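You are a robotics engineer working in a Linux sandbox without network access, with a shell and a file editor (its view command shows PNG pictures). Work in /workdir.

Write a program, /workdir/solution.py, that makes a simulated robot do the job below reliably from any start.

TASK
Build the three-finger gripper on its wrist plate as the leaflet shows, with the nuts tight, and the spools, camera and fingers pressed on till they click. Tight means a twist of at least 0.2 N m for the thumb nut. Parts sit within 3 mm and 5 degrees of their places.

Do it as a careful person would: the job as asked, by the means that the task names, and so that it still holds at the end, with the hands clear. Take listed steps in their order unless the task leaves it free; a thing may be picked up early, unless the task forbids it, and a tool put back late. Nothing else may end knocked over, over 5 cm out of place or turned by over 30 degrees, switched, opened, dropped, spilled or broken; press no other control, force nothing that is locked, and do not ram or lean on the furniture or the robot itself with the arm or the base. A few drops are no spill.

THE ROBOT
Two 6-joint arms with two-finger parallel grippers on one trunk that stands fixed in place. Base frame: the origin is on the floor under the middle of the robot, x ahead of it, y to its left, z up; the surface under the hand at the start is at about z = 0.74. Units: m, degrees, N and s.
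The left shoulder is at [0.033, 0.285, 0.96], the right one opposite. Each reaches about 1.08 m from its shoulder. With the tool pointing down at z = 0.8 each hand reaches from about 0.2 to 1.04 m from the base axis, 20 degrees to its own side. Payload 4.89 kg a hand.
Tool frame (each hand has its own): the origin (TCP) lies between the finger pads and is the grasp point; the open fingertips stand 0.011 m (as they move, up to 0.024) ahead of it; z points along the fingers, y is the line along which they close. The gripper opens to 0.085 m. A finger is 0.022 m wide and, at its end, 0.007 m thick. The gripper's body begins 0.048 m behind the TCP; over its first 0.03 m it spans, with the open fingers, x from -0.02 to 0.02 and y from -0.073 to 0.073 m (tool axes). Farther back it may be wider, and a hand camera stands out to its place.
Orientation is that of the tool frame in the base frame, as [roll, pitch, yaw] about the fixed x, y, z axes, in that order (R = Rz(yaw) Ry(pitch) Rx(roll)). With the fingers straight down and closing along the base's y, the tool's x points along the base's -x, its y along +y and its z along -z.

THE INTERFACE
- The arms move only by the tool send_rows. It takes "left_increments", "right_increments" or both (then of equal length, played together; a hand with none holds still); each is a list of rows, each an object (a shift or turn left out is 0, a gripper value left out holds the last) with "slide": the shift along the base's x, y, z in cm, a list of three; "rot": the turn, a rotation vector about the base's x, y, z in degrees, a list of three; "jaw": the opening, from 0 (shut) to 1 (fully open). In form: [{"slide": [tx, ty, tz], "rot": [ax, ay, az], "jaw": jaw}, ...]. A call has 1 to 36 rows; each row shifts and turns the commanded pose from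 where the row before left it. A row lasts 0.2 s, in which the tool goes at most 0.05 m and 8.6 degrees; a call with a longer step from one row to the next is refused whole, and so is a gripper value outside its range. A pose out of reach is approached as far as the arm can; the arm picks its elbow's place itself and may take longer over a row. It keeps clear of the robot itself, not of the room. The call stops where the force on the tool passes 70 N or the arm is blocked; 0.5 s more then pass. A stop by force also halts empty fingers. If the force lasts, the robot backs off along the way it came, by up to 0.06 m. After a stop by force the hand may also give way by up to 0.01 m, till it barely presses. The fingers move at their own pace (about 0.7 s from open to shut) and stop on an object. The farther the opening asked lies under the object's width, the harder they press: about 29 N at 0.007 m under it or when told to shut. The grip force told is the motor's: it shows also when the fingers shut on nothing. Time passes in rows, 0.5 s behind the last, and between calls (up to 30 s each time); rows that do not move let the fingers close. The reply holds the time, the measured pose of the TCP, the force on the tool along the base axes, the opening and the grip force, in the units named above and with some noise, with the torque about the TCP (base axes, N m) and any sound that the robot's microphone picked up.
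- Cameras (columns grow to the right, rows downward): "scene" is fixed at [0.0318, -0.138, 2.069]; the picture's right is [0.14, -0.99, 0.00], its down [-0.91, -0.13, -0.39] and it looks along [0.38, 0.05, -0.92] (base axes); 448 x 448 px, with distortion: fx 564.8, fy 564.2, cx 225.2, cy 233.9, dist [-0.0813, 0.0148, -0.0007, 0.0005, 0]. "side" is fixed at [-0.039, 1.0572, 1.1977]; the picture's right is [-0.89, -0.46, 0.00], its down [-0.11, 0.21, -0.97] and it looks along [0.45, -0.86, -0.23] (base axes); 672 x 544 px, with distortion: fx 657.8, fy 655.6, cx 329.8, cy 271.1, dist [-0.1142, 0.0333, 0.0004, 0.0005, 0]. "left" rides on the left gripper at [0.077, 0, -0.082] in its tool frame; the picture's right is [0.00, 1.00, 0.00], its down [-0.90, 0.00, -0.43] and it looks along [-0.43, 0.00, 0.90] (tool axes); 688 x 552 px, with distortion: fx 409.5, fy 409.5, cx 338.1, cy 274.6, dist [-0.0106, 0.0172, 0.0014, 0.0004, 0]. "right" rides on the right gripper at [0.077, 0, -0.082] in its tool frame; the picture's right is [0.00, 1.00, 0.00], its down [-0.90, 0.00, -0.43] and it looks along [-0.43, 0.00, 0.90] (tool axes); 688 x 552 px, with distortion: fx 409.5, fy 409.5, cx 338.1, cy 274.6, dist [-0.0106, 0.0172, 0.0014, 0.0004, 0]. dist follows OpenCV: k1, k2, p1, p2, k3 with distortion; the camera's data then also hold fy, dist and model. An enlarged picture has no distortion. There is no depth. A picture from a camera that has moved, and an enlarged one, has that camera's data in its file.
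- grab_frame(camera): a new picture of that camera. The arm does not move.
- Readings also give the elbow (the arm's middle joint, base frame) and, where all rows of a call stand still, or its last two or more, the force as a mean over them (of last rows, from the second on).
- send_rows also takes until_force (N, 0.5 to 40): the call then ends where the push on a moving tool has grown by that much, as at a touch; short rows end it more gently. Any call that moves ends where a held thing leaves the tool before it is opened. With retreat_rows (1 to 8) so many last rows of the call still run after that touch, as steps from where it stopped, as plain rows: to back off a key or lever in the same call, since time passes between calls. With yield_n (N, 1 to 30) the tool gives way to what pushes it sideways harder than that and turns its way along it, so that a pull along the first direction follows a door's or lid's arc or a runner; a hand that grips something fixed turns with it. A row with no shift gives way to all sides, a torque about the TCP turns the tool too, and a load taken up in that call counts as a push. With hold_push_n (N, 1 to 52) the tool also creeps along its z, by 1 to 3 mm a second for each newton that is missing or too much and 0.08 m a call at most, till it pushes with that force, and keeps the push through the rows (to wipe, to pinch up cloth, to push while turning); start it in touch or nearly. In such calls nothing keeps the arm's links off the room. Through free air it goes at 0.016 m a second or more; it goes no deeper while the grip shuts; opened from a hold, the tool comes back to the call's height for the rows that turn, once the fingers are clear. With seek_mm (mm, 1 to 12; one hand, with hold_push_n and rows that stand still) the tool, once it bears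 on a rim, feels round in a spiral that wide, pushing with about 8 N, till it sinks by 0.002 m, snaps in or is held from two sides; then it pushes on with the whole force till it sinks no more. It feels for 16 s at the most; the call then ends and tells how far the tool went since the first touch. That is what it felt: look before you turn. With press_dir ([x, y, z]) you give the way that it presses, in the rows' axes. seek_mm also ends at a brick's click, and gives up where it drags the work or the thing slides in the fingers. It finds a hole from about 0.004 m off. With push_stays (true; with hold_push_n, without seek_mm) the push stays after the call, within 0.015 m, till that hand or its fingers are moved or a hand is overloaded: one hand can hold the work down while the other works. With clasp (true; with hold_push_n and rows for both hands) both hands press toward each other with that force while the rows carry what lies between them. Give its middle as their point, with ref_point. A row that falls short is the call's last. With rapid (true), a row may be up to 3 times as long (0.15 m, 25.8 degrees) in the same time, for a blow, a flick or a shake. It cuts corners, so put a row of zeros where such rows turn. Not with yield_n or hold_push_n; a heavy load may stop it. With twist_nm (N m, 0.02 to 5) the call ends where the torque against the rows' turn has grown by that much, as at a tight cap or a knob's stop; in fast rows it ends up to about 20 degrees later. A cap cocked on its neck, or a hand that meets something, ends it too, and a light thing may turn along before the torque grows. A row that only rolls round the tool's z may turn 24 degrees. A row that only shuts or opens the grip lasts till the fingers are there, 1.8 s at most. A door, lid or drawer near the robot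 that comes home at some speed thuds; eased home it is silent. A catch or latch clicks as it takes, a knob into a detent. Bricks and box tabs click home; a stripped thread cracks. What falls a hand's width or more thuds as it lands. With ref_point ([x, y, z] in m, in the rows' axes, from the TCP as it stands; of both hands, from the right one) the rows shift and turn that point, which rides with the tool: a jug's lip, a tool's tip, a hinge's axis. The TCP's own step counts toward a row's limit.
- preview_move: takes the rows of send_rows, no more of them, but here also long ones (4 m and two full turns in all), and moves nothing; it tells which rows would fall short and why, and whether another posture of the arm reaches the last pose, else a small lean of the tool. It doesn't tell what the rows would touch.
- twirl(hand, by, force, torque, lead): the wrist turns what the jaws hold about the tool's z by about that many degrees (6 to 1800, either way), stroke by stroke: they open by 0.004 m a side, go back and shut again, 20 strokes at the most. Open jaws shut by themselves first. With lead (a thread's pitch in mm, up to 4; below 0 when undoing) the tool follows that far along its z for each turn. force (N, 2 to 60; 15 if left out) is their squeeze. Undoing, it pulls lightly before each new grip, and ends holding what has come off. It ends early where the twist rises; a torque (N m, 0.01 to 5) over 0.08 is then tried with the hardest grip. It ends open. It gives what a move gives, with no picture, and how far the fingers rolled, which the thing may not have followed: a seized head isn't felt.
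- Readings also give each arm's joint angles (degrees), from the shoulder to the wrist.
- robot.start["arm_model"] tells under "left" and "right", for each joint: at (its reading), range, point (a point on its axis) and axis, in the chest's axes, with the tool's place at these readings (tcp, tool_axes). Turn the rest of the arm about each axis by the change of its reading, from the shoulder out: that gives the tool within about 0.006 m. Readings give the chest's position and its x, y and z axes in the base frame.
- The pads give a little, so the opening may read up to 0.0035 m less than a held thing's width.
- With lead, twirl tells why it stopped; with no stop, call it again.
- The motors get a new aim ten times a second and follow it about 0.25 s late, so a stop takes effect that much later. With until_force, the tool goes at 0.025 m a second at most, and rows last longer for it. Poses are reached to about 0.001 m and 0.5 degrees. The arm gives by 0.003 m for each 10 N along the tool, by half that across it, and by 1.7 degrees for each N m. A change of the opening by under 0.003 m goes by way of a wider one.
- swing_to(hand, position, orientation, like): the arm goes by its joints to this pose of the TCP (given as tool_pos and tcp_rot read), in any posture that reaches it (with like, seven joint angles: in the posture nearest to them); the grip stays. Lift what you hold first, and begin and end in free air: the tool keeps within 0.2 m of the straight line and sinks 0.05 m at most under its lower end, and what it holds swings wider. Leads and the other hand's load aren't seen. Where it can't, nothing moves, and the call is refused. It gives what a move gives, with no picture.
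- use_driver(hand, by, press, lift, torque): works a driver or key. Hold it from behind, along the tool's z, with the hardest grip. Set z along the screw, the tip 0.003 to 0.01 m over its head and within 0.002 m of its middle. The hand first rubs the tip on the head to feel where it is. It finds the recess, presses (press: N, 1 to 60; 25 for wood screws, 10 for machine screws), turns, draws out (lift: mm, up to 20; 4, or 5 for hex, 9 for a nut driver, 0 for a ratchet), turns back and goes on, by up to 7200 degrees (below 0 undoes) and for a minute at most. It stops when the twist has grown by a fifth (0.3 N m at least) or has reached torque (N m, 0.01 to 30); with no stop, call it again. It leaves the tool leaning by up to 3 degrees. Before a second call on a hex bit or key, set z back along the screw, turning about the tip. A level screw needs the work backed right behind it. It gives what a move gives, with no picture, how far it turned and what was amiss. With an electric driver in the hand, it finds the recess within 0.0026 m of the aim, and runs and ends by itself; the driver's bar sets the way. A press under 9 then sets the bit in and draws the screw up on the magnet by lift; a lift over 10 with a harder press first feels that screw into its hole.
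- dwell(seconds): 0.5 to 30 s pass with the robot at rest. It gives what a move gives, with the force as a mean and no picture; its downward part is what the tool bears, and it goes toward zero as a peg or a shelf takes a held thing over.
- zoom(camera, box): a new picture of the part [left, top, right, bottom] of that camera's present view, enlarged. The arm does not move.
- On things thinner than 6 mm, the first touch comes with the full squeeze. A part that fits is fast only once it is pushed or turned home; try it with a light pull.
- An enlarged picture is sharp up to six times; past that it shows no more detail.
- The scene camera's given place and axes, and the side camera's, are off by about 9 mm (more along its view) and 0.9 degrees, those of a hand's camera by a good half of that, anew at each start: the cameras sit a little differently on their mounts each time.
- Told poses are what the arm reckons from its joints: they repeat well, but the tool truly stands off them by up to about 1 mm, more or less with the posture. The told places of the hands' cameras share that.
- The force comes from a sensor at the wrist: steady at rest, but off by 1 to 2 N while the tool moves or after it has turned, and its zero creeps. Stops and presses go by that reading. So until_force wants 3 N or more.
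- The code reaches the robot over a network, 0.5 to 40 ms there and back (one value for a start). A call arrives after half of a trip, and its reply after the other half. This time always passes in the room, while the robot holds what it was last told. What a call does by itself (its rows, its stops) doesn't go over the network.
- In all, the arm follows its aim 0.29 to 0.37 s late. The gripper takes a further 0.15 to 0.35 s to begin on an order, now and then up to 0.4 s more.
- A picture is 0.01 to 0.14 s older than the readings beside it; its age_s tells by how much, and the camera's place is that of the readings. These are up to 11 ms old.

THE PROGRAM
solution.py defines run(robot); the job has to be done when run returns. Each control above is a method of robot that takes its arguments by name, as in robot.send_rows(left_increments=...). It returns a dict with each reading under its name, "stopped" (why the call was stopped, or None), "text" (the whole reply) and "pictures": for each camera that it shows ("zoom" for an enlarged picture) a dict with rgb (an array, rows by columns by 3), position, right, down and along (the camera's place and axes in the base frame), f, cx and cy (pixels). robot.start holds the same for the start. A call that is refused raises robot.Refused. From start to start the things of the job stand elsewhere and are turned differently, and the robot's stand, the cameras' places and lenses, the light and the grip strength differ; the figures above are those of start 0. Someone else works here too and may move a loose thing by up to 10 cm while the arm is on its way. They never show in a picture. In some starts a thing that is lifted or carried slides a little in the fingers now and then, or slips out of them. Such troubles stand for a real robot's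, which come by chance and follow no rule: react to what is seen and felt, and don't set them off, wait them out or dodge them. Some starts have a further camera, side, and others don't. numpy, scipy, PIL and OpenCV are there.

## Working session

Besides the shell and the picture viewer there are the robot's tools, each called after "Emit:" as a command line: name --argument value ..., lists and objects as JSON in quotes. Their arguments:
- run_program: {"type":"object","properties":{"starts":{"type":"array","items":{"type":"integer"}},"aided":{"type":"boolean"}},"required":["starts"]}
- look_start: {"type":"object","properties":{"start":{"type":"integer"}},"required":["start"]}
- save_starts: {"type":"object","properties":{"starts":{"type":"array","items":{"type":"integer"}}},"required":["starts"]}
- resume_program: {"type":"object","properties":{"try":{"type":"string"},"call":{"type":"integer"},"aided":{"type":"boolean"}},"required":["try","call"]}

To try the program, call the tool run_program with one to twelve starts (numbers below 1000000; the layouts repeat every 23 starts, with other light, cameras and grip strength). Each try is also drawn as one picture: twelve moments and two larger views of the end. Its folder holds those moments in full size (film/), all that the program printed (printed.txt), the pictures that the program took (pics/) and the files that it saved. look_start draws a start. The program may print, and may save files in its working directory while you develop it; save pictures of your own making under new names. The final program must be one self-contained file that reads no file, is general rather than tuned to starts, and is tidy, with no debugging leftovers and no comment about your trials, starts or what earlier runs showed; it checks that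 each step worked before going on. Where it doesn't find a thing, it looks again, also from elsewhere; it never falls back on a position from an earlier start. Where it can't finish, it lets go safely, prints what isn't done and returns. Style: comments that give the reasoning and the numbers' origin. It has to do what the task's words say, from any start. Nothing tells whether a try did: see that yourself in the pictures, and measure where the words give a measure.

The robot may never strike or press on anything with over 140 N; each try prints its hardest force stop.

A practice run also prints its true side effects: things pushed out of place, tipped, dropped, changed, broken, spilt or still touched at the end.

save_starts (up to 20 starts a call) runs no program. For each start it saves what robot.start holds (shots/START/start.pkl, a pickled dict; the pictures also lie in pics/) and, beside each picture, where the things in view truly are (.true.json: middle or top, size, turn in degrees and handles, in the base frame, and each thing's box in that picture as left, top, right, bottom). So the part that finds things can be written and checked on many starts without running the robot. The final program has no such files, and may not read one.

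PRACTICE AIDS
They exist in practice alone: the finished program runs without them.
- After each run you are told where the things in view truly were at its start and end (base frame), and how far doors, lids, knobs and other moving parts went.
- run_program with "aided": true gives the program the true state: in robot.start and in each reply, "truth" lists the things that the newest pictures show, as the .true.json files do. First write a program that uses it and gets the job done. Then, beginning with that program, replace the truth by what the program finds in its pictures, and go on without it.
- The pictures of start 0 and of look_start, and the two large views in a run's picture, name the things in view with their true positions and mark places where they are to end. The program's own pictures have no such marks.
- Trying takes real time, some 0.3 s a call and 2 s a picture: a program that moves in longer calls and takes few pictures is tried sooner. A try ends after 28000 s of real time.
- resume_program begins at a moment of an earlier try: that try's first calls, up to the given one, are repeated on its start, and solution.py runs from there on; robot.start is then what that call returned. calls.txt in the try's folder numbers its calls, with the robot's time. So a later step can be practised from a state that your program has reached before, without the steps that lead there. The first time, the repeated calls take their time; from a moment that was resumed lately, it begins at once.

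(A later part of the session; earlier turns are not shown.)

```bash
cd /workdir && cat src/f_arm.py src/g_bench.py
```

```text
# ------------------------------------------------------------------------------------------------
# The arms
# ------------------------------------------------------------------------------------------------

class Setback(Exception):
    """A step did not work; it may be tried again."""


class Dropped(Setback):
    """The part is no longer between the fingers."""


def first_that_works(action, choices):
    for choice in choices[:-1]:
        with contextlib.suppress(Setback):
            return action(choice)
    return action(choices[-1])


def pointing_down(point, yaw):
    return shift(*point) @ turn(z=yaw) @ DOWN


def raised(pose, z):
    return shift(z=z - pose[2, 3]) @ pose


def line(start, goal, step=45.0):
    """Poses for rows along a straight line; a row may go 50 mm and turn 8.6 degrees."""
    move = np.r_[goal[:3, 3] - start[:3, 3], turn_between(start, goal)]
    count = int(max(length(move[:3]) / step, length(move[3:]) / 8.5)) + 1
    return [nudged(start, move * (k + 1) / count) for k in range(count)]


class Arm:
    """One arm with its gripper and camera."""

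    def __init__(self, robot, name):
        self.robot, self.name, self.reply = robot, name, robot.start
        self.side = 1 if name == "left" else -1
        self.base = 1000 * np.add(robot.start["chest position"],
                                  robot.start["arm_model"][name]["point"][0])
        self.lens = robot.start["pictures"][name]
        self.mount = np.eye(4)          # how the camera truly sits
        self.error = np.zeros(3)        # by this its told places are shifted to suit the bench
        self.bias = np.zeros(6)         # by this the tool's readings are brought to suit them
        self.asked, self.heard, self.wood = self.opening, "", None
        # Out of the other arm's way and of the scene camera's view of the work.
        self.rest = pointing_down(self.base + [360, 180 * self.side, 160], 0)

    @property
    def pose(self):
        pose = shift(*1000 * np.array(self.reply[self.name + "_tool_pos"]))
        angles = self.reply[self.name + "_tcp_rot"]
        pose[:3, :3] = Rotation.from_euler("xyz", angles, degrees=True).as_matrix()
        return nudged(pose, self.bias)

    @property
    def opening(self):
        return 1000 * self.reply[self.name + "_grip_width"]

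    @property
    def lift(self):
        """The upward force on the tool."""
        return self.reply[self.name + "_wrist_force"][2]

    def bearing(self, point):
        """Where the arm heads when its wrist is at this point: the wrist is 127 mm to one side."""
        x, y = np.asarray(point)[:2] - self.base[:2]
        return np.degrees(np.arctan2(y, x) + self.side * np.arcsin(127 / max(np.hypot(x, y), 127)))

    def posture(self, pose):
        """How far the pose is inside the arm's range (in mm or degrees, whichever is nearer its
        end), and points along the wrist and forearm. The lengths are those of the arm model."""
        wrist = carry(pose, (0, 0, -242))
        out, across = turn(z=self.bearing(wrist))[:3, :2].T
        axis = np.cross(pose[:3, 2], across)
        bend = np.degrees(np.arcsin(min(length(axis), 1)))
        axis = axis / max(length(axis), 1e-6)
        fore = wrist - 100 * axis + 127 * self.side * across
        ahead, above = (fore - self.base) @ out, fore[2] - self.base[2]
        span = np.hypot(ahead, above)
        roll = np.degrees(np.arccos(np.clip(-pose[:3, 0] @ axis, -1, 1)))
        # Nearer to its own shoulder than this, the robot holds the hand back.
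        beside = length((carry(pose, HAND.corners) - self.base)[:, :2]).min()
        slack = min(808 - span, span - 148, ahead - 70, beside - 135, bend - 25, 170 - roll)
        rise = np.arctan2(above, ahead) + np.arccos(
            np.clip((span ** 2 + 425 ** 2 - 392 ** 2) / (2 * 425 * span), -1, 1))
        elbow = self.base + 425 * (np.cos(rise) * out + np.sin(rise) * UP)
        return slack, np.vstack([wrist, wrist - 100 * axis, np.linspace(fore, elbow, 5)])

    def room(self, pose, opening, things, enough):
        """The least room between the arm at this pose and the things. Its joints are 60 mm in
        radius, and get a margin."""
        bones = self.posture(pose)[1]
        return min(hand_room(pose, opening, things, enough),
                   *(shape.distance(carry(inverse(at), bones)).min() - 78 for shape, at in things))

    def sweep(self, start, goal):
        """Poses for rows that go round the arm's base and keep the wrist within its turn."""
        def numbers(pose):
            x, y, z = pose[:3, 3] - self.base
            tilt = turn_onto(-UP, pose[:3, 2])
            bearing = self.bearing(carry(pose, (0, 0, -242)))
            yaw = bearing + wrap(heading(turn(*-tilt) @ pose) - bearing)
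            return np.array([azimuth((x, y)), np.hypot(x, y), z, yaw, *tilt])

        def pose_of(angle, radius, z, yaw, *tilt):
            point = self.base + carry(turn(z=angle), (radius, 0, z))
            return shift(*point) @ turn(*tilt) @ turn(z=yaw) @ DOWN

        first, last = numbers(start), numbers(goal)
        change = abs(last - first)
        way = length([np.radians(change[0]) * max(first[1], last[1]), change[1], change[2]])
        count = int(max(way / 45, (change[3] + length(change[4:])) / 8.3)) + 1
        return [pose_of(*row) for row in np.linspace(first, last, count + 1)[1:]]

    def call(self, control, **arguments):
        """Runs a control of the robot. Returns why it ended early, if it did so as was asked."""
        try:
            reply = getattr(self.robot, control)(**arguments)
        except self.robot.Refused as refusal:
            raise Setback(f"a move was refused ({refusal})") from None
        self.reply, why = {**self.reply, **reply}, reply.get("stopped") or ""
        self.heard += str(reply.get("heard") or "")
        if "left the tool" in why:
            raise Dropped("it slipped out of the fingers")
        if "passed its limit" in why or "blocked" in why:
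            raise Setback(why)
        return why

    def follow(self, path, opening=None, **options):
        """Plays the poses as rows. Returns whether the touch asked for ended them."""
        while path:
            path = line(self.pose, path[0], 49.5) + path[1:]
            poses, path = [self.pose] + path[:36], path[36:]
            rows = [{"slide": ((b[:3, 3] - a[:3, 3]) / 10).tolist(),
                     "rot": turn_between(a, b).round(6).tolist()} for a, b in zip(poses, poses[1:])]
            if opening is not None and opening != self.asked:
                rows[0]["jaw"], self.asked = min(opening / FULL_OPENING, 1.0), opening
            if self.call("send_rows", **{self.name + "_increments": rows}, **options):
                return True
        return False

    def move(self, goal, step=45.0, **options):
        return self.follow(line(self.pose, goal, step), **options)

    def lower(self, stages, force=6.0):
        """Goes straight down till it meets that force. Each stage is a way and its step per row:
        the arm stops 0.3 s late, which adds about 5 N for each mm of step."""
        depths = np.cumsum([way / np.ceil(way / step) for way, step in stages if way > 0
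                            for _ in np.arange(np.ceil(way / step))])
        return self.follow([shift(z=-depth) @ self.pose for depth in depths], until_force=force)

    def open_to(self, opening):
        self.follow([self.pose], opening)

    def picture(self, point, width):
        """A picture about that wide round the point, enlarged as far as it stays sharp."""
        seen = carry(inverse(self.pose @ HAND_CAMERA @ self.mount), point)
        scale = self.lens["f"] / max(seen[2], 1)
        size = np.array(self.lens["rgb"].shape[1::-1])
        half = size / 2 * np.clip(width * scale / size[0], 1 / 6, 1)
        middle = np.clip(seen[:2] * scale + [self.lens["cx"], self.lens["cy"]], half, size - half)
        self.call("zoom", camera=self.name, box=np.r_[middle - half, middle + half].tolist())
        picture = Picture(self.reply["pictures"]["zoom"], self.mount, self.error)
        # The tool's readings stand up to 1 mm off its camera's; bring them into line.
        tool = picture.told @ inverse(HAND_CAMERA)
        self.bias = self.bias + np.r_[(tool - self.pose)[:3, 3], turn_between(self.pose, tool)]
        picture.jaws = jaw_bodies(tool, self.opening + PAD_GIVE)
        return picture


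# ------------------------------------------------------------------------------------------------
# What stands on the bench
# ------------------------------------------------------------------------------------------------

def slab(xs, ys, zs):
    return Shape([(block(xs, ys, zs), None)], spacing=1000), np.eye(4)


TABLE_TOP = slab((-1500, 1500), (-1500, 1500), (0, TABLE))
ROBOT_STAND = slab((-300, 185), (-700, 700), (0, 805))
# Loose parts may be moved at any time, so the hands travel above the tallest of them everywhere.
LOOSE_LAYER = slab((0, 1500), (-1500, 1500), (0, TABLE + SERVO.height - 3))


class Part:
    def __init__(self, kind, pose):
        self.kind, self.pose = kind, pose

    @property
    def body(self):
        return self.kind.shape, self.pose

    @property
    def middle(self):
        return carry(self.pose, self.kind.shape.middle)

    @property
    def standing(self):
        """Whether it is upright on the table or in the rack."""
        return lean(self.pose) < 1 and self.pose[2, 3] < TABLE + RACK_FLOOR + 1

    def is_at(self, pose, distance=2.0, angle=3.5):
        off = inverse(pose) @ self.pose
        turned = lean(off) if self.kind.round else length(turn_between(pose, self.pose))
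        middle = self.kind.shape.middle
        return length(carry(off, middle) - middle) < distance and turned < angle

    def turn_over(self):
        middle = self.kind.shape.middle
        self.pose = self.pose @ shift(*middle) @ turn(y=180) @ shift(*-middle)

    def clashes(self, others):
        """Whether one of the others takes up the room where this part was thought to be."""
        return any(length(other.middle - self.middle) < 10 or gap([self.body], [other.body], 0) < -4
                   for other in others)


def guesses(tones, tone, spot, radius, area):
    """The kinds and poses of standing parts that might explain a patch of colour."""
    for kind in KINDS.values():
        if kind.tone == tone and kind.area[0] < area < kind.area[1]:
            poses = tones.best(kind.shape, tone, spot, 0.6 * radius + 12, 360 if kind.round else 12)
            yield from ((kind, pose) for score, pose in poses[:2] if score > 0.5)


def judge(tones, kind, pose):
    """Fits a guess to the picture's edges. Returns a score, over 1 for a true part, and the part."""
    picture, shape = tones.picture, kind.shape
    pose, support = fit([picture], shape, pose, [4, 4, 0, 0, 0, 0 if kind.round else 10], 0,
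                        tones.cover, reaches=(4, 2.5, 1.5, 0.8, 0.5))
    if (Outline(picture, shape, pose, tones.cover).share < 0.5
            or not picture.contains(picture.project(carry(pose, shape.corners))).all()
            or gap([(shape, pose)], tones.cover, 0) < -4):
        return 0.0, None
    # Bare metal mirrors the wood, so its sides show hardly any edge.
    enough = 0.36 if kind.tone == "pale" else 0.52
    return support * tones.compare(shape, pose, kind.tone)[0] / enough, Part(kind, pose)


def crossing(pictures, points):
    """The point nearest to the sight lines from each picture's camera to its point."""
    rays = [point - picture.pose[:3, 3] for picture, point in zip(pictures, points)]
    across = [1.001 * np.eye(3) - np.outer(ray, ray) / (ray @ ray) for ray in rays]
    return np.linalg.solve(sum(across), sum(plane @ point for plane, point in zip(across, points)))


def identify(views, kind, point, known):
    """Finds a part near the point, however it lies, in the Tones of pictures from several sides.
    Returns a score, over 1 for a true part, and the part."""
    shape, pictures = kind.shape, [tones.picture for tones in views]

    def colours(pose):
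        return np.mean([tones.compare(shape, pose, kind.side_tone)[0] for tones in views])

    def turned(pose, angles):
        return nudged(pose, np.r_[0, 0, 0, angles], shape.middle)

    def placed(pose, reach):
        """The pose shifted to where its colours suit all views."""
        points = [carry(tones.compare(shape, pose, kind.side_tone, reach)[1], shape.middle)
                  for tones in views]
        pose = shift(*crossing(pictures, points) - carry(pose, shape.middle)) @ pose
        return colours(pose), pose

    def improved(score, pose):
        """The pose turned, in ever smaller steps, till its colours suit no better."""
        for angle in (24, 12, 12, 6):
            for axis in np.eye(3)[:3 - kind.round]:
                score, pose = ranked([(score, pose)]
                                     + [placed(turned(pose, pose[:3, :3] @ axis * way), 6)
                                        for way in (angle, -angle)])[0]
        return score, pose

    def fitted(pose, spread):
        pose, support = fit(pictures, shape, pose, spread, 0, known,
                            reaches=(6, 4, 2.5, 1.5, 0.8, 0.5))
        supported = -3 < gap([(shape, pose)], known + [TABLE_TOP]) < 3
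        return supported * support * colours(pose) / 0.45, pose

    trials = []
    for side in kind.undersides:
        rest = turned(shift(*point - shape.middle), turn_onto(side, -UP))
        yaws = range(0, 360, 360 if kind.round and abs(side[2]) == 1 else 30)
        trials += ranked(placed(turned(rest, yaw * UP), 15 + shape.radius) for yaw in yaws)[:2]
    found = [(0.0, shift(*point))]
    for score, pose in [improved(*trial) for trial in ranked(trials)[:8] if trial[0] > 0.4]:
        if score > 0.55:
            score, pose = fitted(pose, [4, 4, 4, 12, 12, 12])
            # Resting on the table is likelier than any other attitude, and is known more exactly.
            if kind.round:
                pose = pose @ turn(z=azimuth(-pose[2, :3]))
            side = min(kind.undersides @ pose[:3, :3].T, key=lambda side: side[2])
            level = grounded(shape, turned(pose, turn_onto(side, -UP)))
            level_score, level = fitted(level, [2, 2, 0.1, 0, 0, 5])
            found += [(0.9 * score, pose), (level_score, grounded(shape, level))]
    score, pose = ranked(found)[0]
    return score, Part(kind, pose)


class Bench:
    """The poses of the wrist plate, the rack and the leaflet, the loose parts, the fitted ones by
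    the numbers of their steps, and whatever else stands about."""

    def __init__(self):
        self.plate = self.rack = self.leaflet = None
        self.loose, self.fitted, self.clutter = [], {}, []

    def assembly(self, without=None):
        return [(CLAMPED_WRIST, self.plate)] + [part.body for part in self.fitted.values()
                                                if part is not without]

    def known(self, without=None):
        return (self.assembly(without) + [(RACK, self.rack), (LEAFLET, self.leaflet)]
                + [part.body for part in self.loose if part is not without])

    def obstacles(self, without=None):
        return self.known(without) + self.clutter + [ROBOT_STAND]

    def seat(self, step):
        _, host, seat = STEPS[step]
        return (self.plate if host is None else self.fitted[host].pose) @ seat

    def add(self, part):
        self.loose = [part] + [other for other in self.loose if not other.clashes([part])]

    def supply(self, kind):
        return [part for part in self.loose if part.kind is kind]

    def surplus(self, kind):
        """How many parts of this kind are known beyond those needed; below 0 if some are missing."""
        return len(self.supply(kind)) - sum(name == kind.name and step not in self.fitted
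                                            for step, (name, _, _) in enumerate(STEPS))

    def within(self, point):
        """Whether a point is on this job's stretch of the table; others work on either side."""
        x, y = (point - self.plate[:3, 3])[:2]
        return -290 < x < 380 and abs(y) < 580

    def overview(self, picture):
        """Finds the plate, the rack and the leaflet in the scene camera's picture."""
        tones = Tones(picture, table_colour(picture))
        centre = picture.locate(picture.size / 2, TABLE)
        plate_score, plate = tones.best(CLAMPED_WRIST, "dark", centre, 400, 10)[0]
        tones.explain(CLAMPED_WRIST, plate)
        rack_score, rack = tones.best(FULL_RACK, "red", centre, 400, 10)[0]
        if plate_score < 0.7 or rack_score < 0.5:
            raise Setback("the wrist plate and the rack are not in view")
        # The leaflet stands beyond the plate and faces the robot.
        beyond = shift(plate[0, 3] + 220, plate[1, 3], TABLE)
        leaflet = ranked(tones.compare(LEAFLET, beyond @ turn(z=angle - 90), "pale", 200)
                         for angle in range(-25, 26, 5))[0][1]
        self.plate, self.rack = plate, rack
        self.leaflet = fit([picture], LEAFLET, leaflet, [20, 20, 0, 0, 0, 5], 0,
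                           reaches=(20, 12, 8, 5, 3))[0]

    def move_plate(self, plate):
        """The scene camera errs alike for all three fixtures, so they are corrected together."""
        error = shift(*(plate - self.plate)[:2, 3])
        self.plate, self.rack, self.leaflet = plate, error @ self.rack, error @ self.leaflet

    def refine(self, pictures):
        """Fits the rack and the leaflet to pictures from the hands."""
        self.rack = fit(pictures, RACK, self.rack, [6, 6, 0, 0, 0, 3], 0, reaches=(8, 6, 3, 1.5))[0]
        self.leaflet = fit(pictures, LEAFLET, self.leaflet, [12, 12, 0, 0, 0, 3], 0,
                           reaches=(20, 15, 10, 6, 3))[0]

    def map_clutter(self, survey):
        """Fences off the wall and the table beyond the survey, and notes the large things beside
        the kit as blocks as high as the tallest of them, a box with a webcam on it."""
        (x, y), top = self.plate[:2, 3], TABLE + 135
        self.clutter = [slab((x + 450, 2000), (-2000, 2000), (0, 2000))]
        self.clutter += [slab((x - 260, 2000), (y + 640 * side, 2000 * side), (0, top))
                         for side in (-1, 1)]
        xs, ys = np.arange(-240, 331, 10), np.arange(-640, 641, 10)
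        cells = self.plate[:3, 3] + block(xs, ys, [0])
        taken = np.zeros(len(cells), bool)
        for picture, wood in survey:
            tones, pixels = Tones(picture, wood, self.known()), picture.project(cells)
            strange = sample(tones.maps["any"] * (tones.floor == TABLE), pixels[None])[0]
            taken |= (strange > 0.7) & picture.contains(pixels)
        labels, count = ndimage.label(ndimage.binary_opening(taken.reshape(len(xs), len(ys))))
        for label in range(1, count + 1):
            patch = cells[labels.ravel() == label]
            if len(patch) > 20 and length(patch.mean(0) - self.plate[:3, 3]) > 380:
                self.clutter.append((Shape([(layers(patch[:, :2], TABLE, top), None)], spacing=10),
                                     np.eye(4)))

    def notice(self, picture, wood):
        """Brings the standing parts up to date with a picture. Returns those that it shows."""
        seen, kept = [], [part for part in self.loose if not part.standing]
        tones = Tones(picture, wood,
                      self.assembly() + [(LEAFLET, self.leaflet)] + [part.body for part in kept])

        def accept(trials):
            score, part = (ranked(judge(tones, *trial) for trial in trials) + [(0, None)])[0]
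            if score > 1:
                seen.append(part)
                tones.explain(*part.body)
            return score > 1

        standing = [part for part in self.loose if part.standing]
        for part in sorted(standing, key=lambda part: -part.kind.shape.height):
            shown = picture.shows(carry(part.pose, part.kind.shape.corners), tones.cover, 0).mean()
            colour, pose = tones.compare(*part.body, part.kind.tone, 5) if shown else (0, None)
            if colour > 0.5 and accept([(part.kind, pose)]):
                continue
            if colour > 0.5 and shown < 1:
                tones.explain(*part.body)
            if colour > 0.5 or shown < 0.7:
                kept.append(part)
        for slot in RACK_SLOTS:
            foot = self.rack @ shift(*slot, RACK_FLOOR)
            if (picture.contains(picture.project(foot[:3, 3]))
                    and all(length((part.pose - foot)[:3, 3]) > 20 for part in seen + kept)):
                accept((kind, tones.compare(kind.shape, foot @ turn(z=facing), "red", 8)[1])
                       for kind in (KINDS["thumb"], KINDS["finger"]) for facing in (0, 180))
        tones.explain(RACK, self.rack)
        for tone in ("dark", "gold", "teal", "pale"):
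            tried = []
            while spots := [spot for spot in tones.spots(tone, 20) if spot[2] not in tried]:
                tried.append(spots[0][2])
                accept(guesses(tones, tone, *spots[0]))
        self.loose = seen + [part for part in kept if not part.clashes(seen)]
        return seen
```

```bash
cd /workdir && sed -n 1,330p src/h_job.py
```

```text
# ------------------------------------------------------------------------------------------------
# The job
# ------------------------------------------------------------------------------------------------

def note(*words):
    pass


def show(picture, bodies, **more):
    pass


TIGHT = 0.2                 # N m, as the task asks
PITCH = 1.25                # of the M8 studs
THREAD = 8.0                # a nut that is put on meets the thread this far above its seat
STEEPEST = 62               # tilted farther than this, the wrist comes too near the table
# Wide pictures of these places, counted from the wrist plate, cover the table within reach.
SURVEY = [(130, 300), (-130, 300), (130, 0), (130, -330), (-130, -330), (-130, 0)]


def way_out(tool):
    """The most nearly upward direction in which the pads slide past what is between them."""
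    way = UP - tool[2, 1] * tool[:3, 1]
    return way / length(way)


def widest(tool, width, things):
    """How wide the jaws may open round a part without touching its neighbours."""
    return width + max((11, 8, 5), key=lambda extra: hand_room(tool, width + extra, things, 1.8))


class Job:
    """One arm works at a time, while the other waits at its rest."""

    def __init__(self, robot):
        self.robot, self.bench = robot, Bench()
        self.right, self.left = Arm(robot, "right"), Arm(robot, "left")
        self.arm = self.left
        self.held = None            # the part between the fingers, in the tool's frame
        self.fast = False           # whether the part of the present step has been made fast
        self.taken_from = np.zeros(3)
        self.last_seen = None       # where to begin looking for a part that has gone missing
        self.tried = []             # the tool's poses at the present step's grips so far
        self.stumped = 0            # how often in the present step there was no part to be had

    # Moving ---------------------------------------------------------------------------------------

    def use(self, arm):
        if arm is not self.arm:
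            self.travel(self.arm.rest)
        self.arm = arm

    def reaches(self, arm, pose):
        """Whether the arm gets there and stays clear of the one that waits."""
        other = self.left if arm is self.right else self.right
        hand = carry(pose, [(0, 0, 0), (0, 0, -242)])[:, :2]
        return (arm.posture(pose)[0] > 4 and length(hand - other.base[:2]).min() > 400
                and length(hand - other.rest[:2, 3]).min() > 280)

    def clear_height(self, pose, opening):
        """The least height, from the pose upward, at which arm and load have room to travel."""
        things, held = self.bench.obstacles() + [LOOSE_LAYER], self.held
        while pose[2, 3] < TABLE + 410 and (
                self.arm.room(pose, opening, things, 13) < 12
                or held and gap([(held.kind.shape, pose @ held.pose)], things, 13) < 12):
            pose = shift(z=8) @ pose
        return pose[2, 3]

    def travel(self, goal, opening=None, exactly=True):
        """Goes up, across and down to the goal, no higher than it takes to clear everything."""
        arm = self.arm
        way = [arm.pose] + arm.sweep(arm.pose, goal)
        heights = ndimage.maximum_filter1d(
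            [self.clear_height(pose, max(arm.opening, opening or 0)) for pose in way], 3)
        heights = np.minimum(np.maximum.accumulate(heights),
                             np.maximum.accumulate(heights[::-1])[::-1])
        way = [raised(pose, z) for pose, z in zip(way, heights)]
        # The arm lags by a third of a second; a still row keeps it from cutting the corners.
        stops = [arm.pose, way[0]] + way + [way[-1], goal]
        arm.follow([row for a, b in zip(stops, stops[1:]) for row in line(a, b, 49)], opening)
        if exactly and not near(arm.pose, goal, 3, 2):
            arm.move(goal)
            if not near(arm.pose, goal, 3, 2):
                raise Setback("the arm fell short")

    def over(self, point, height, yaw):
        """Goes above a point with open jaws, or as near to that as the arm reaches."""
        arm, point = self.arm, np.array([point[0], point[1], TABLE + height])
        inward = (arm.base + [480, -150 * arm.side, 0] - point) * [1, 1, 0]
        for share in np.linspace(0, 1, 40):
            goal = pointing_down(point + share * inward, yaw)
            if self.reaches(arm, goal):
                goal = raised(goal, self.clear_height(goal, FULL_OPENING))
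                if self.reaches(arm, goal):
                    break
        self.travel(goal, FULL_OPENING, exactly=False)

    # Looking --------------------------------------------------------------------------------------

    def calibrate(self, swing):
        """Finds how the hand's camera sits on its mount from three views of the wrist plate and one
        of the robot's own finger pads. Returns the plate's pose as this arm reckons it."""
        arm, bench, views = self.arm, self.bench, []
        for yaw, height in ((0, 250), (-60, 190), (60, 190)):
            centre = carry(bench.plate, (0, 10, 45))
            self.over(centre, height, arm.bearing(centre) + yaw + swing)
            views.append(arm.picture(centre, 220 if views else 300))
            if not yaw:
                arm.wood = table_colour(views[0])
                tones = Tones(views[0], arm.wood)
                bench.move_plate(tones.compare(CLAMPED_WRIST, bench.plate, "dark", 70)[1])
        arm.open_to(35)
        pads = arm.picture(carry(arm.pose, (5, 0, 5)), 90)
        jaws, pads.jaws = pads.jaws, []

        def sights(numbers):
            """The numbers: six for the mount, six for the plate, three for each view's own error."""
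            mount, plate = nudged(np.eye(4), numbers), nudged(bench.plate, numbers[6:])
            things = [(view, WRIST, shift(*error) @ plate)
                      for view, error in zip(views, numbers[12:].reshape(3, 3))]
            return [(picture, shape, picture.pose @ inverse(picture.told @ mount) @ pose, ())
                    for picture, shape, pose in things + [(pads, PAD, jaw) for _, jaw in jaws]]

        def support(numbers, count):
            return min(Outline(*sight).support() for sight in sights(numbers)[:count])

        spread = [4, 4, 8, 0.5, 0.5, 0.5, 10, 10, 1, 0.05, 0.05, 5] + [0.25] * 9
        # The mount errs most along the view, so the fit is begun from three depths.
        rough = max((adjust(lambda numbers: sights(numbers)[:3], spread, 25, (6, 4, 2, 1, 0.5),
                            depth * np.eye(21)[2]) for depth in (-14, 0, 14)),
                    key=lambda numbers: support(numbers, 3))
        numbers = adjust(sights, spread, 3, numbers=rough)
        note("calibrated", arm.name, numbers[:12], support(numbers, 5))
        if support(numbers, 5) < 0.62:
            raise Setback("the wrist plate does not show clearly")
        arm.mount = nudged(np.eye(4), numbers)
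        return nudged(bench.plate, numbers[6:])

    def prepare(self):
        """Finds the fixtures, calibrates both hands' cameras and surveys the table."""
        bench, survey, place = self.bench, [], None
        for arm in (self.left, self.right):
            arm.follow(arm.sweep(arm.pose, arm.rest))
        rows, columns = self.robot.start["pictures"]["scene"]["rgb"].shape[:2]

        def overview(border):
            box = [border, border, columns - border, rows - border]
            bench.overview(Picture(self.robot.zoom(camera="scene", box=box)["pictures"]["zoom"]))

        first_that_works(overview, (0, 30, 60))
        for arm, spots in ((self.left, SURVEY[:2]), (self.right, SURVEY[2:])):
            self.use(arm)
            plate = first_that_works(self.calibrate, (0, 25, -25))
            # Both arms are made to agree on where the plate is.
            place = np.r_[plate[:2, 3], TABLE] if place is None else place
            arm.error = place - plate[:3, 3]
            note("error", arm.error)
            bench.move_plate(shift(*arm.error) @ plate)
            for spot in spots:
                self.over(place + [*spot, 0], 300, 0)
                survey.append((arm.picture(place + [*spot, 0], 520), arm.wood))
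        bench.refine([picture for picture, _ in survey])
        for picture, wood in survey:
            seen = bench.notice(picture, wood)
            show(picture, [part.body for part in seen])
        bench.map_clutter(survey)
        self.last_seen = place
        note("found", len(bench.loose), "clutter", [(c.middle - place)[:2].round() for c, _ in bench.clutter])

    def views(self, point, height, width):
        """Slanting pictures of a place from three sides, by the arm on whose side it is. After a
        search in vain they are taken from other sides."""
        self.use(self.left if point[1] > 120 else self.right)
        for swing in (0, -100, 100):
            yaw = self.arm.bearing(point) + swing + (0, 45, -45)[self.stumped % 3]
            self.over(point - carry(turn(z=yaw), (80, 0, 0)), point[2] - TABLE + height, yaw)
            yield self.arm.picture(point, width)

    def examine(self, kind, point):
        """Looks closely at a place, and notes the part of that kind if one lies there."""
        known = self.bench.known()
        views = [Tones(picture, self.arm.wood, known, kind.side_tone)
                 for picture in self.views(point, 140, 3.2 * kind.shape.radius + 95)]
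        score, part = identify(views, kind, point, known)
        # Where both ends look alike: a part that topples lies with its top the way that it went.
        went = part.middle - self.taken_from
        if kind.reversible and part.pose[:3, 2] @ (went + length(went) * UP + UP) < 0:
            part.turn_over()
        note("  examined", kind.name, point, score, part.middle, lean(part.pose))
        for tones in views:
            show(tones.picture, [(*part.body, known)] if part else [], examine=(kind.name, point, self.arm.wood), known=known)
        if score > 1:
            self.bench.add(part)

    def search(self, kind):
        """Looks for a missing part: where it was last, then all over the table and the assembly."""
        bench, suspects = self.bench, []
        places = sorted((bench.plate[:3, 3] + [*spot, 0] for spot in SURVEY + [(0, 0)]),
                        key=lambda place: length(place - self.last_seen))
        for place in [np.r_[self.last_seen[:2], TABLE]] + places:
            for picture in self.views(place, 260, 480):
                before = list(bench.loose)
                for part in bench.notice(picture, self.arm.wood):
                    # One picture doesn't tell for sure what a fallen part is, nor which way up.
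                    if ((part.kind is kind or bench.surplus(part.kind) > 0)
                            and not any(part.is_at(old.pose, 8, 10) for old in before)):
                        bench.loose.remove(part)
                tones = Tones(picture, self.arm.wood, bench.obstacles(), kind.side_tone)
                show(picture, [], search=(kind.name, place, self.arm.wood), known=bench.obstacles())
                for spot, radius, _ in tones.spots(kind.side_tone, 12, 40):
                    if (radius < 1.7 * kind.shape.radius and bench.within(spot)
                            and all(length(spot - other) > 25 for other in suspects)):
                        suspects.append(spot)
                        self.examine(kind, spot)
                        if bench.surplus(kind) >= 0:
                            return

    def gauge(self, picture):
        """Measures how the held part sits between the fingers. Returns whether it shows there."""
        held, tool = self.held, self.arm.pose
        pads = carry(inverse(held.pose), (0, 0, 15))
        spin = 0 if held.kind.round else 1

        def sights(numbers):
            return [(picture, held.kind.shape, tool @ nudged(held.pose, numbers, pads), ())]

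        def support(numbers):
            return Outline(*sights(numbers)[0]).support()

        firm = adjust(sights, [0.7, 0.5, 0.4, 0.3, 0.4, spin], 3)
        slid = max((adjust(sights, [4, 0.5, 4, 0.3, 10, spin], 9, (4, 2.5, 1.5, 0.8, 0.5),
                           swing * np.eye(6)[4]) for swing in (0, -18, 18)),
                   key=lambda numbers: support(numbers) - abs(numbers[4]) / 300)
        # One picture tells depth poorly, so a slide is believed only where it shows plainly.
        plain = support(slid) > support(firm) and length(slid[:3]) + abs(slid[4]) / 3 > 2.2
        note("  in hand", firm, slid, np.array([support(firm), support(slid)]), "SLID" * int(plain))
        numbers = slid if plain else firm
        if support(numbers) < 0.45:
            return False
        held.pose = nudged(held.pose, numbers, pads)
        return True

    def sight(self, kind, seat):
        """The part of that kind that sits on the seat or short of it, if one shows there. Unless
        the view from where the hand is shows it seated, it is looked at from three sides."""
        shape, cover = kind.shape, self.bench.assembly()
        middle, width = carry(seat, shape.middle), 2.2 * shape.radius + 70

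        def found(pictures, sideways, tilt):
            spread = [sideways, sideways, 4, tilt, tilt, 0 if kind.round else 1]
            pose, support = max((fit(pictures, shape, shift(z=height) @ seat, spread, 0, cover,
                                     reaches=(2.5, 1.5, 0.8, 0.5)) for height in (0, 4, 8, 12)),
                                key=lambda trial: trial[1])
            note("  seen", (pose - seat)[:3, 3], turn_between(seat, pose), support)
            show(pictures[0], [(shape, pose, cover)])
            return Part(kind, pose) if support > 0.6 else None

        part = found([self.arm.picture(middle, width)], 0.3, 0.5)
        if part and part.is_at(seat):
            return part
        return found(list(self.views(middle, 110, width)), 1, 3)

    # Choosing grips -------------------------------------------------------------------------------

    def ease(self, arm, tool, width, things):
        """How good a pose is for gripping or letting go: room counts most, a straight wrist a
        little, and it is better not to repeat what has been tried."""
        if not (self.reaches(arm, tool) and self.reaches(arm, shift(z=80) @ tool)):
            return -np.inf
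        room = arm.room(tool, width + 5, things, 5)
        if room < 1 or arm.room(tool, width, [TABLE_TOP], 1) < 1:
            return -np.inf
        twist = wrap(heading(tool) - arm.bearing(tool[:3, 3]))
        repeats = sum(near(tool, old, 12, 25) for old in self.tried)
        return (room + hand_room(tool, width + 11, things, 5)) / 2 - (twist / 100) ** 2 - repeats

    def plan_fit(self, arm, part, seat):
        """The best way for this arm to take a part straight to its seat: its merit, the grip, its
        width, and by how much a round part is best turned on the way."""
        kind, things = part.kind, self.bench.obstacles(part)
        takes, leaves = (np.array([self.ease(arm, pose @ grip, width, things)
                                   for grip, width in kind.grips]) for pose in (part.pose, seat))
        # The camera should see the part just before it is gripped.
        points = carry(part.pose, kind.shape.corners[::5])
        takes -= [6 * np.mean(~in_sight((part.pose @ grip @ HAND_CAMERA)[:3, 3] + 45 * UP, points,
                                        things)) for grip, _ in kind.grips]
        merits = np.minimum.outer(takes, leaves) + 0.3 * np.add.outer(takes, leaves)
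        if not kind.round:
            merits[~np.eye(len(takes), dtype=bool)] = -np.inf
        (grip, width), (other, _) = (kind.grips[k] for k in divmod(merits.argmax(), len(takes)))
        return merits.max(), grip, width, other @ inverse(grip)

    def plan_shift(self, arm, part):
        """The best way for this arm to take a part so as to stand it up elsewhere, or else to lay
        it on its side: its merit, the grip, its width and None. The hand tilts one way to take
        the part and the other way to leave it, which turns the part by a right angle."""
        kind, things = part.kind, self.bench.obstacles(part)
        options = [(-np.inf, None, None, None)]
        for (frame, width, waist), pitch in itertools.product(kind.pinches, range(-180, 180, 10)):
            grip = frame @ turn(y=pitch) @ shift(z=tip_ahead(width) - 9) @ DOWN
            rests = [rest for rest in kind.rests(grip) if lean(rest @ grip @ DOWN) < STEEPEST]
            if not (rests and lean(part.pose @ grip @ DOWN) < STEEPEST
                    and self.reaches(arm, part.pose @ grip)):
                continue
            # The pads are drawn back till they clear what is under them, at both ends of the way.
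            for pose, under in 2 * [(part.pose, things + [TABLE_TOP]), (rests[0], [TABLE_TOP])]:
                lack = 2.5 - hand_room(pose @ grip, width + 5, under, 2.5)
                grip = shift(*lack * pose[2, :3]) @ grip
            x, _, z = carry(inverse(grip) @ frame, np.outer(np.arange(waist) - waist / 2, UP)).T
            contact = np.sum((abs(x) < 10) & (z < tip_ahead(width) - 1.5))
            if contact >= 5 and hand_room(grip, width + 6, [(kind.shape, np.eye(4))], 2) > 1.5:
                tool = part.pose @ grip
                tilts = np.array([lean(tool @ DOWN), lean(rests[0] @ grip @ DOWN)])
                options.append((self.ease(arm, tool, width, things) + min(contact, 14) / 2
                                - 12 * abs(tool[2, 1]) - np.sum((tilts / 35) ** 2)
                                - lean(rests[0]) / 5, grip, width, None))
        return ranked(options)[0]

    def plan_rest(self):
        """The best pose in which to put the held part down: on a free spot that the right arm,
        which always reaches the wrist plate, can take it from."""
        arm, kind, grip = self.arm, self.held.kind, inverse(self.held.pose)
        things = self.bench.obstacles()
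        rest = max(kind.rests(grip), key=lambda rest: (
            hand_room(rest @ grip, arm.opening, [TABLE_TOP], 0)
            - max(0, lean(rest @ grip @ DOWN) - STEEPEST - 5)))
        rest = shift(*-carry(rest, kind.shape.middle)[:2]) @ rest
        # The table's edge is 280 mm from the plate, and a part might roll.
```

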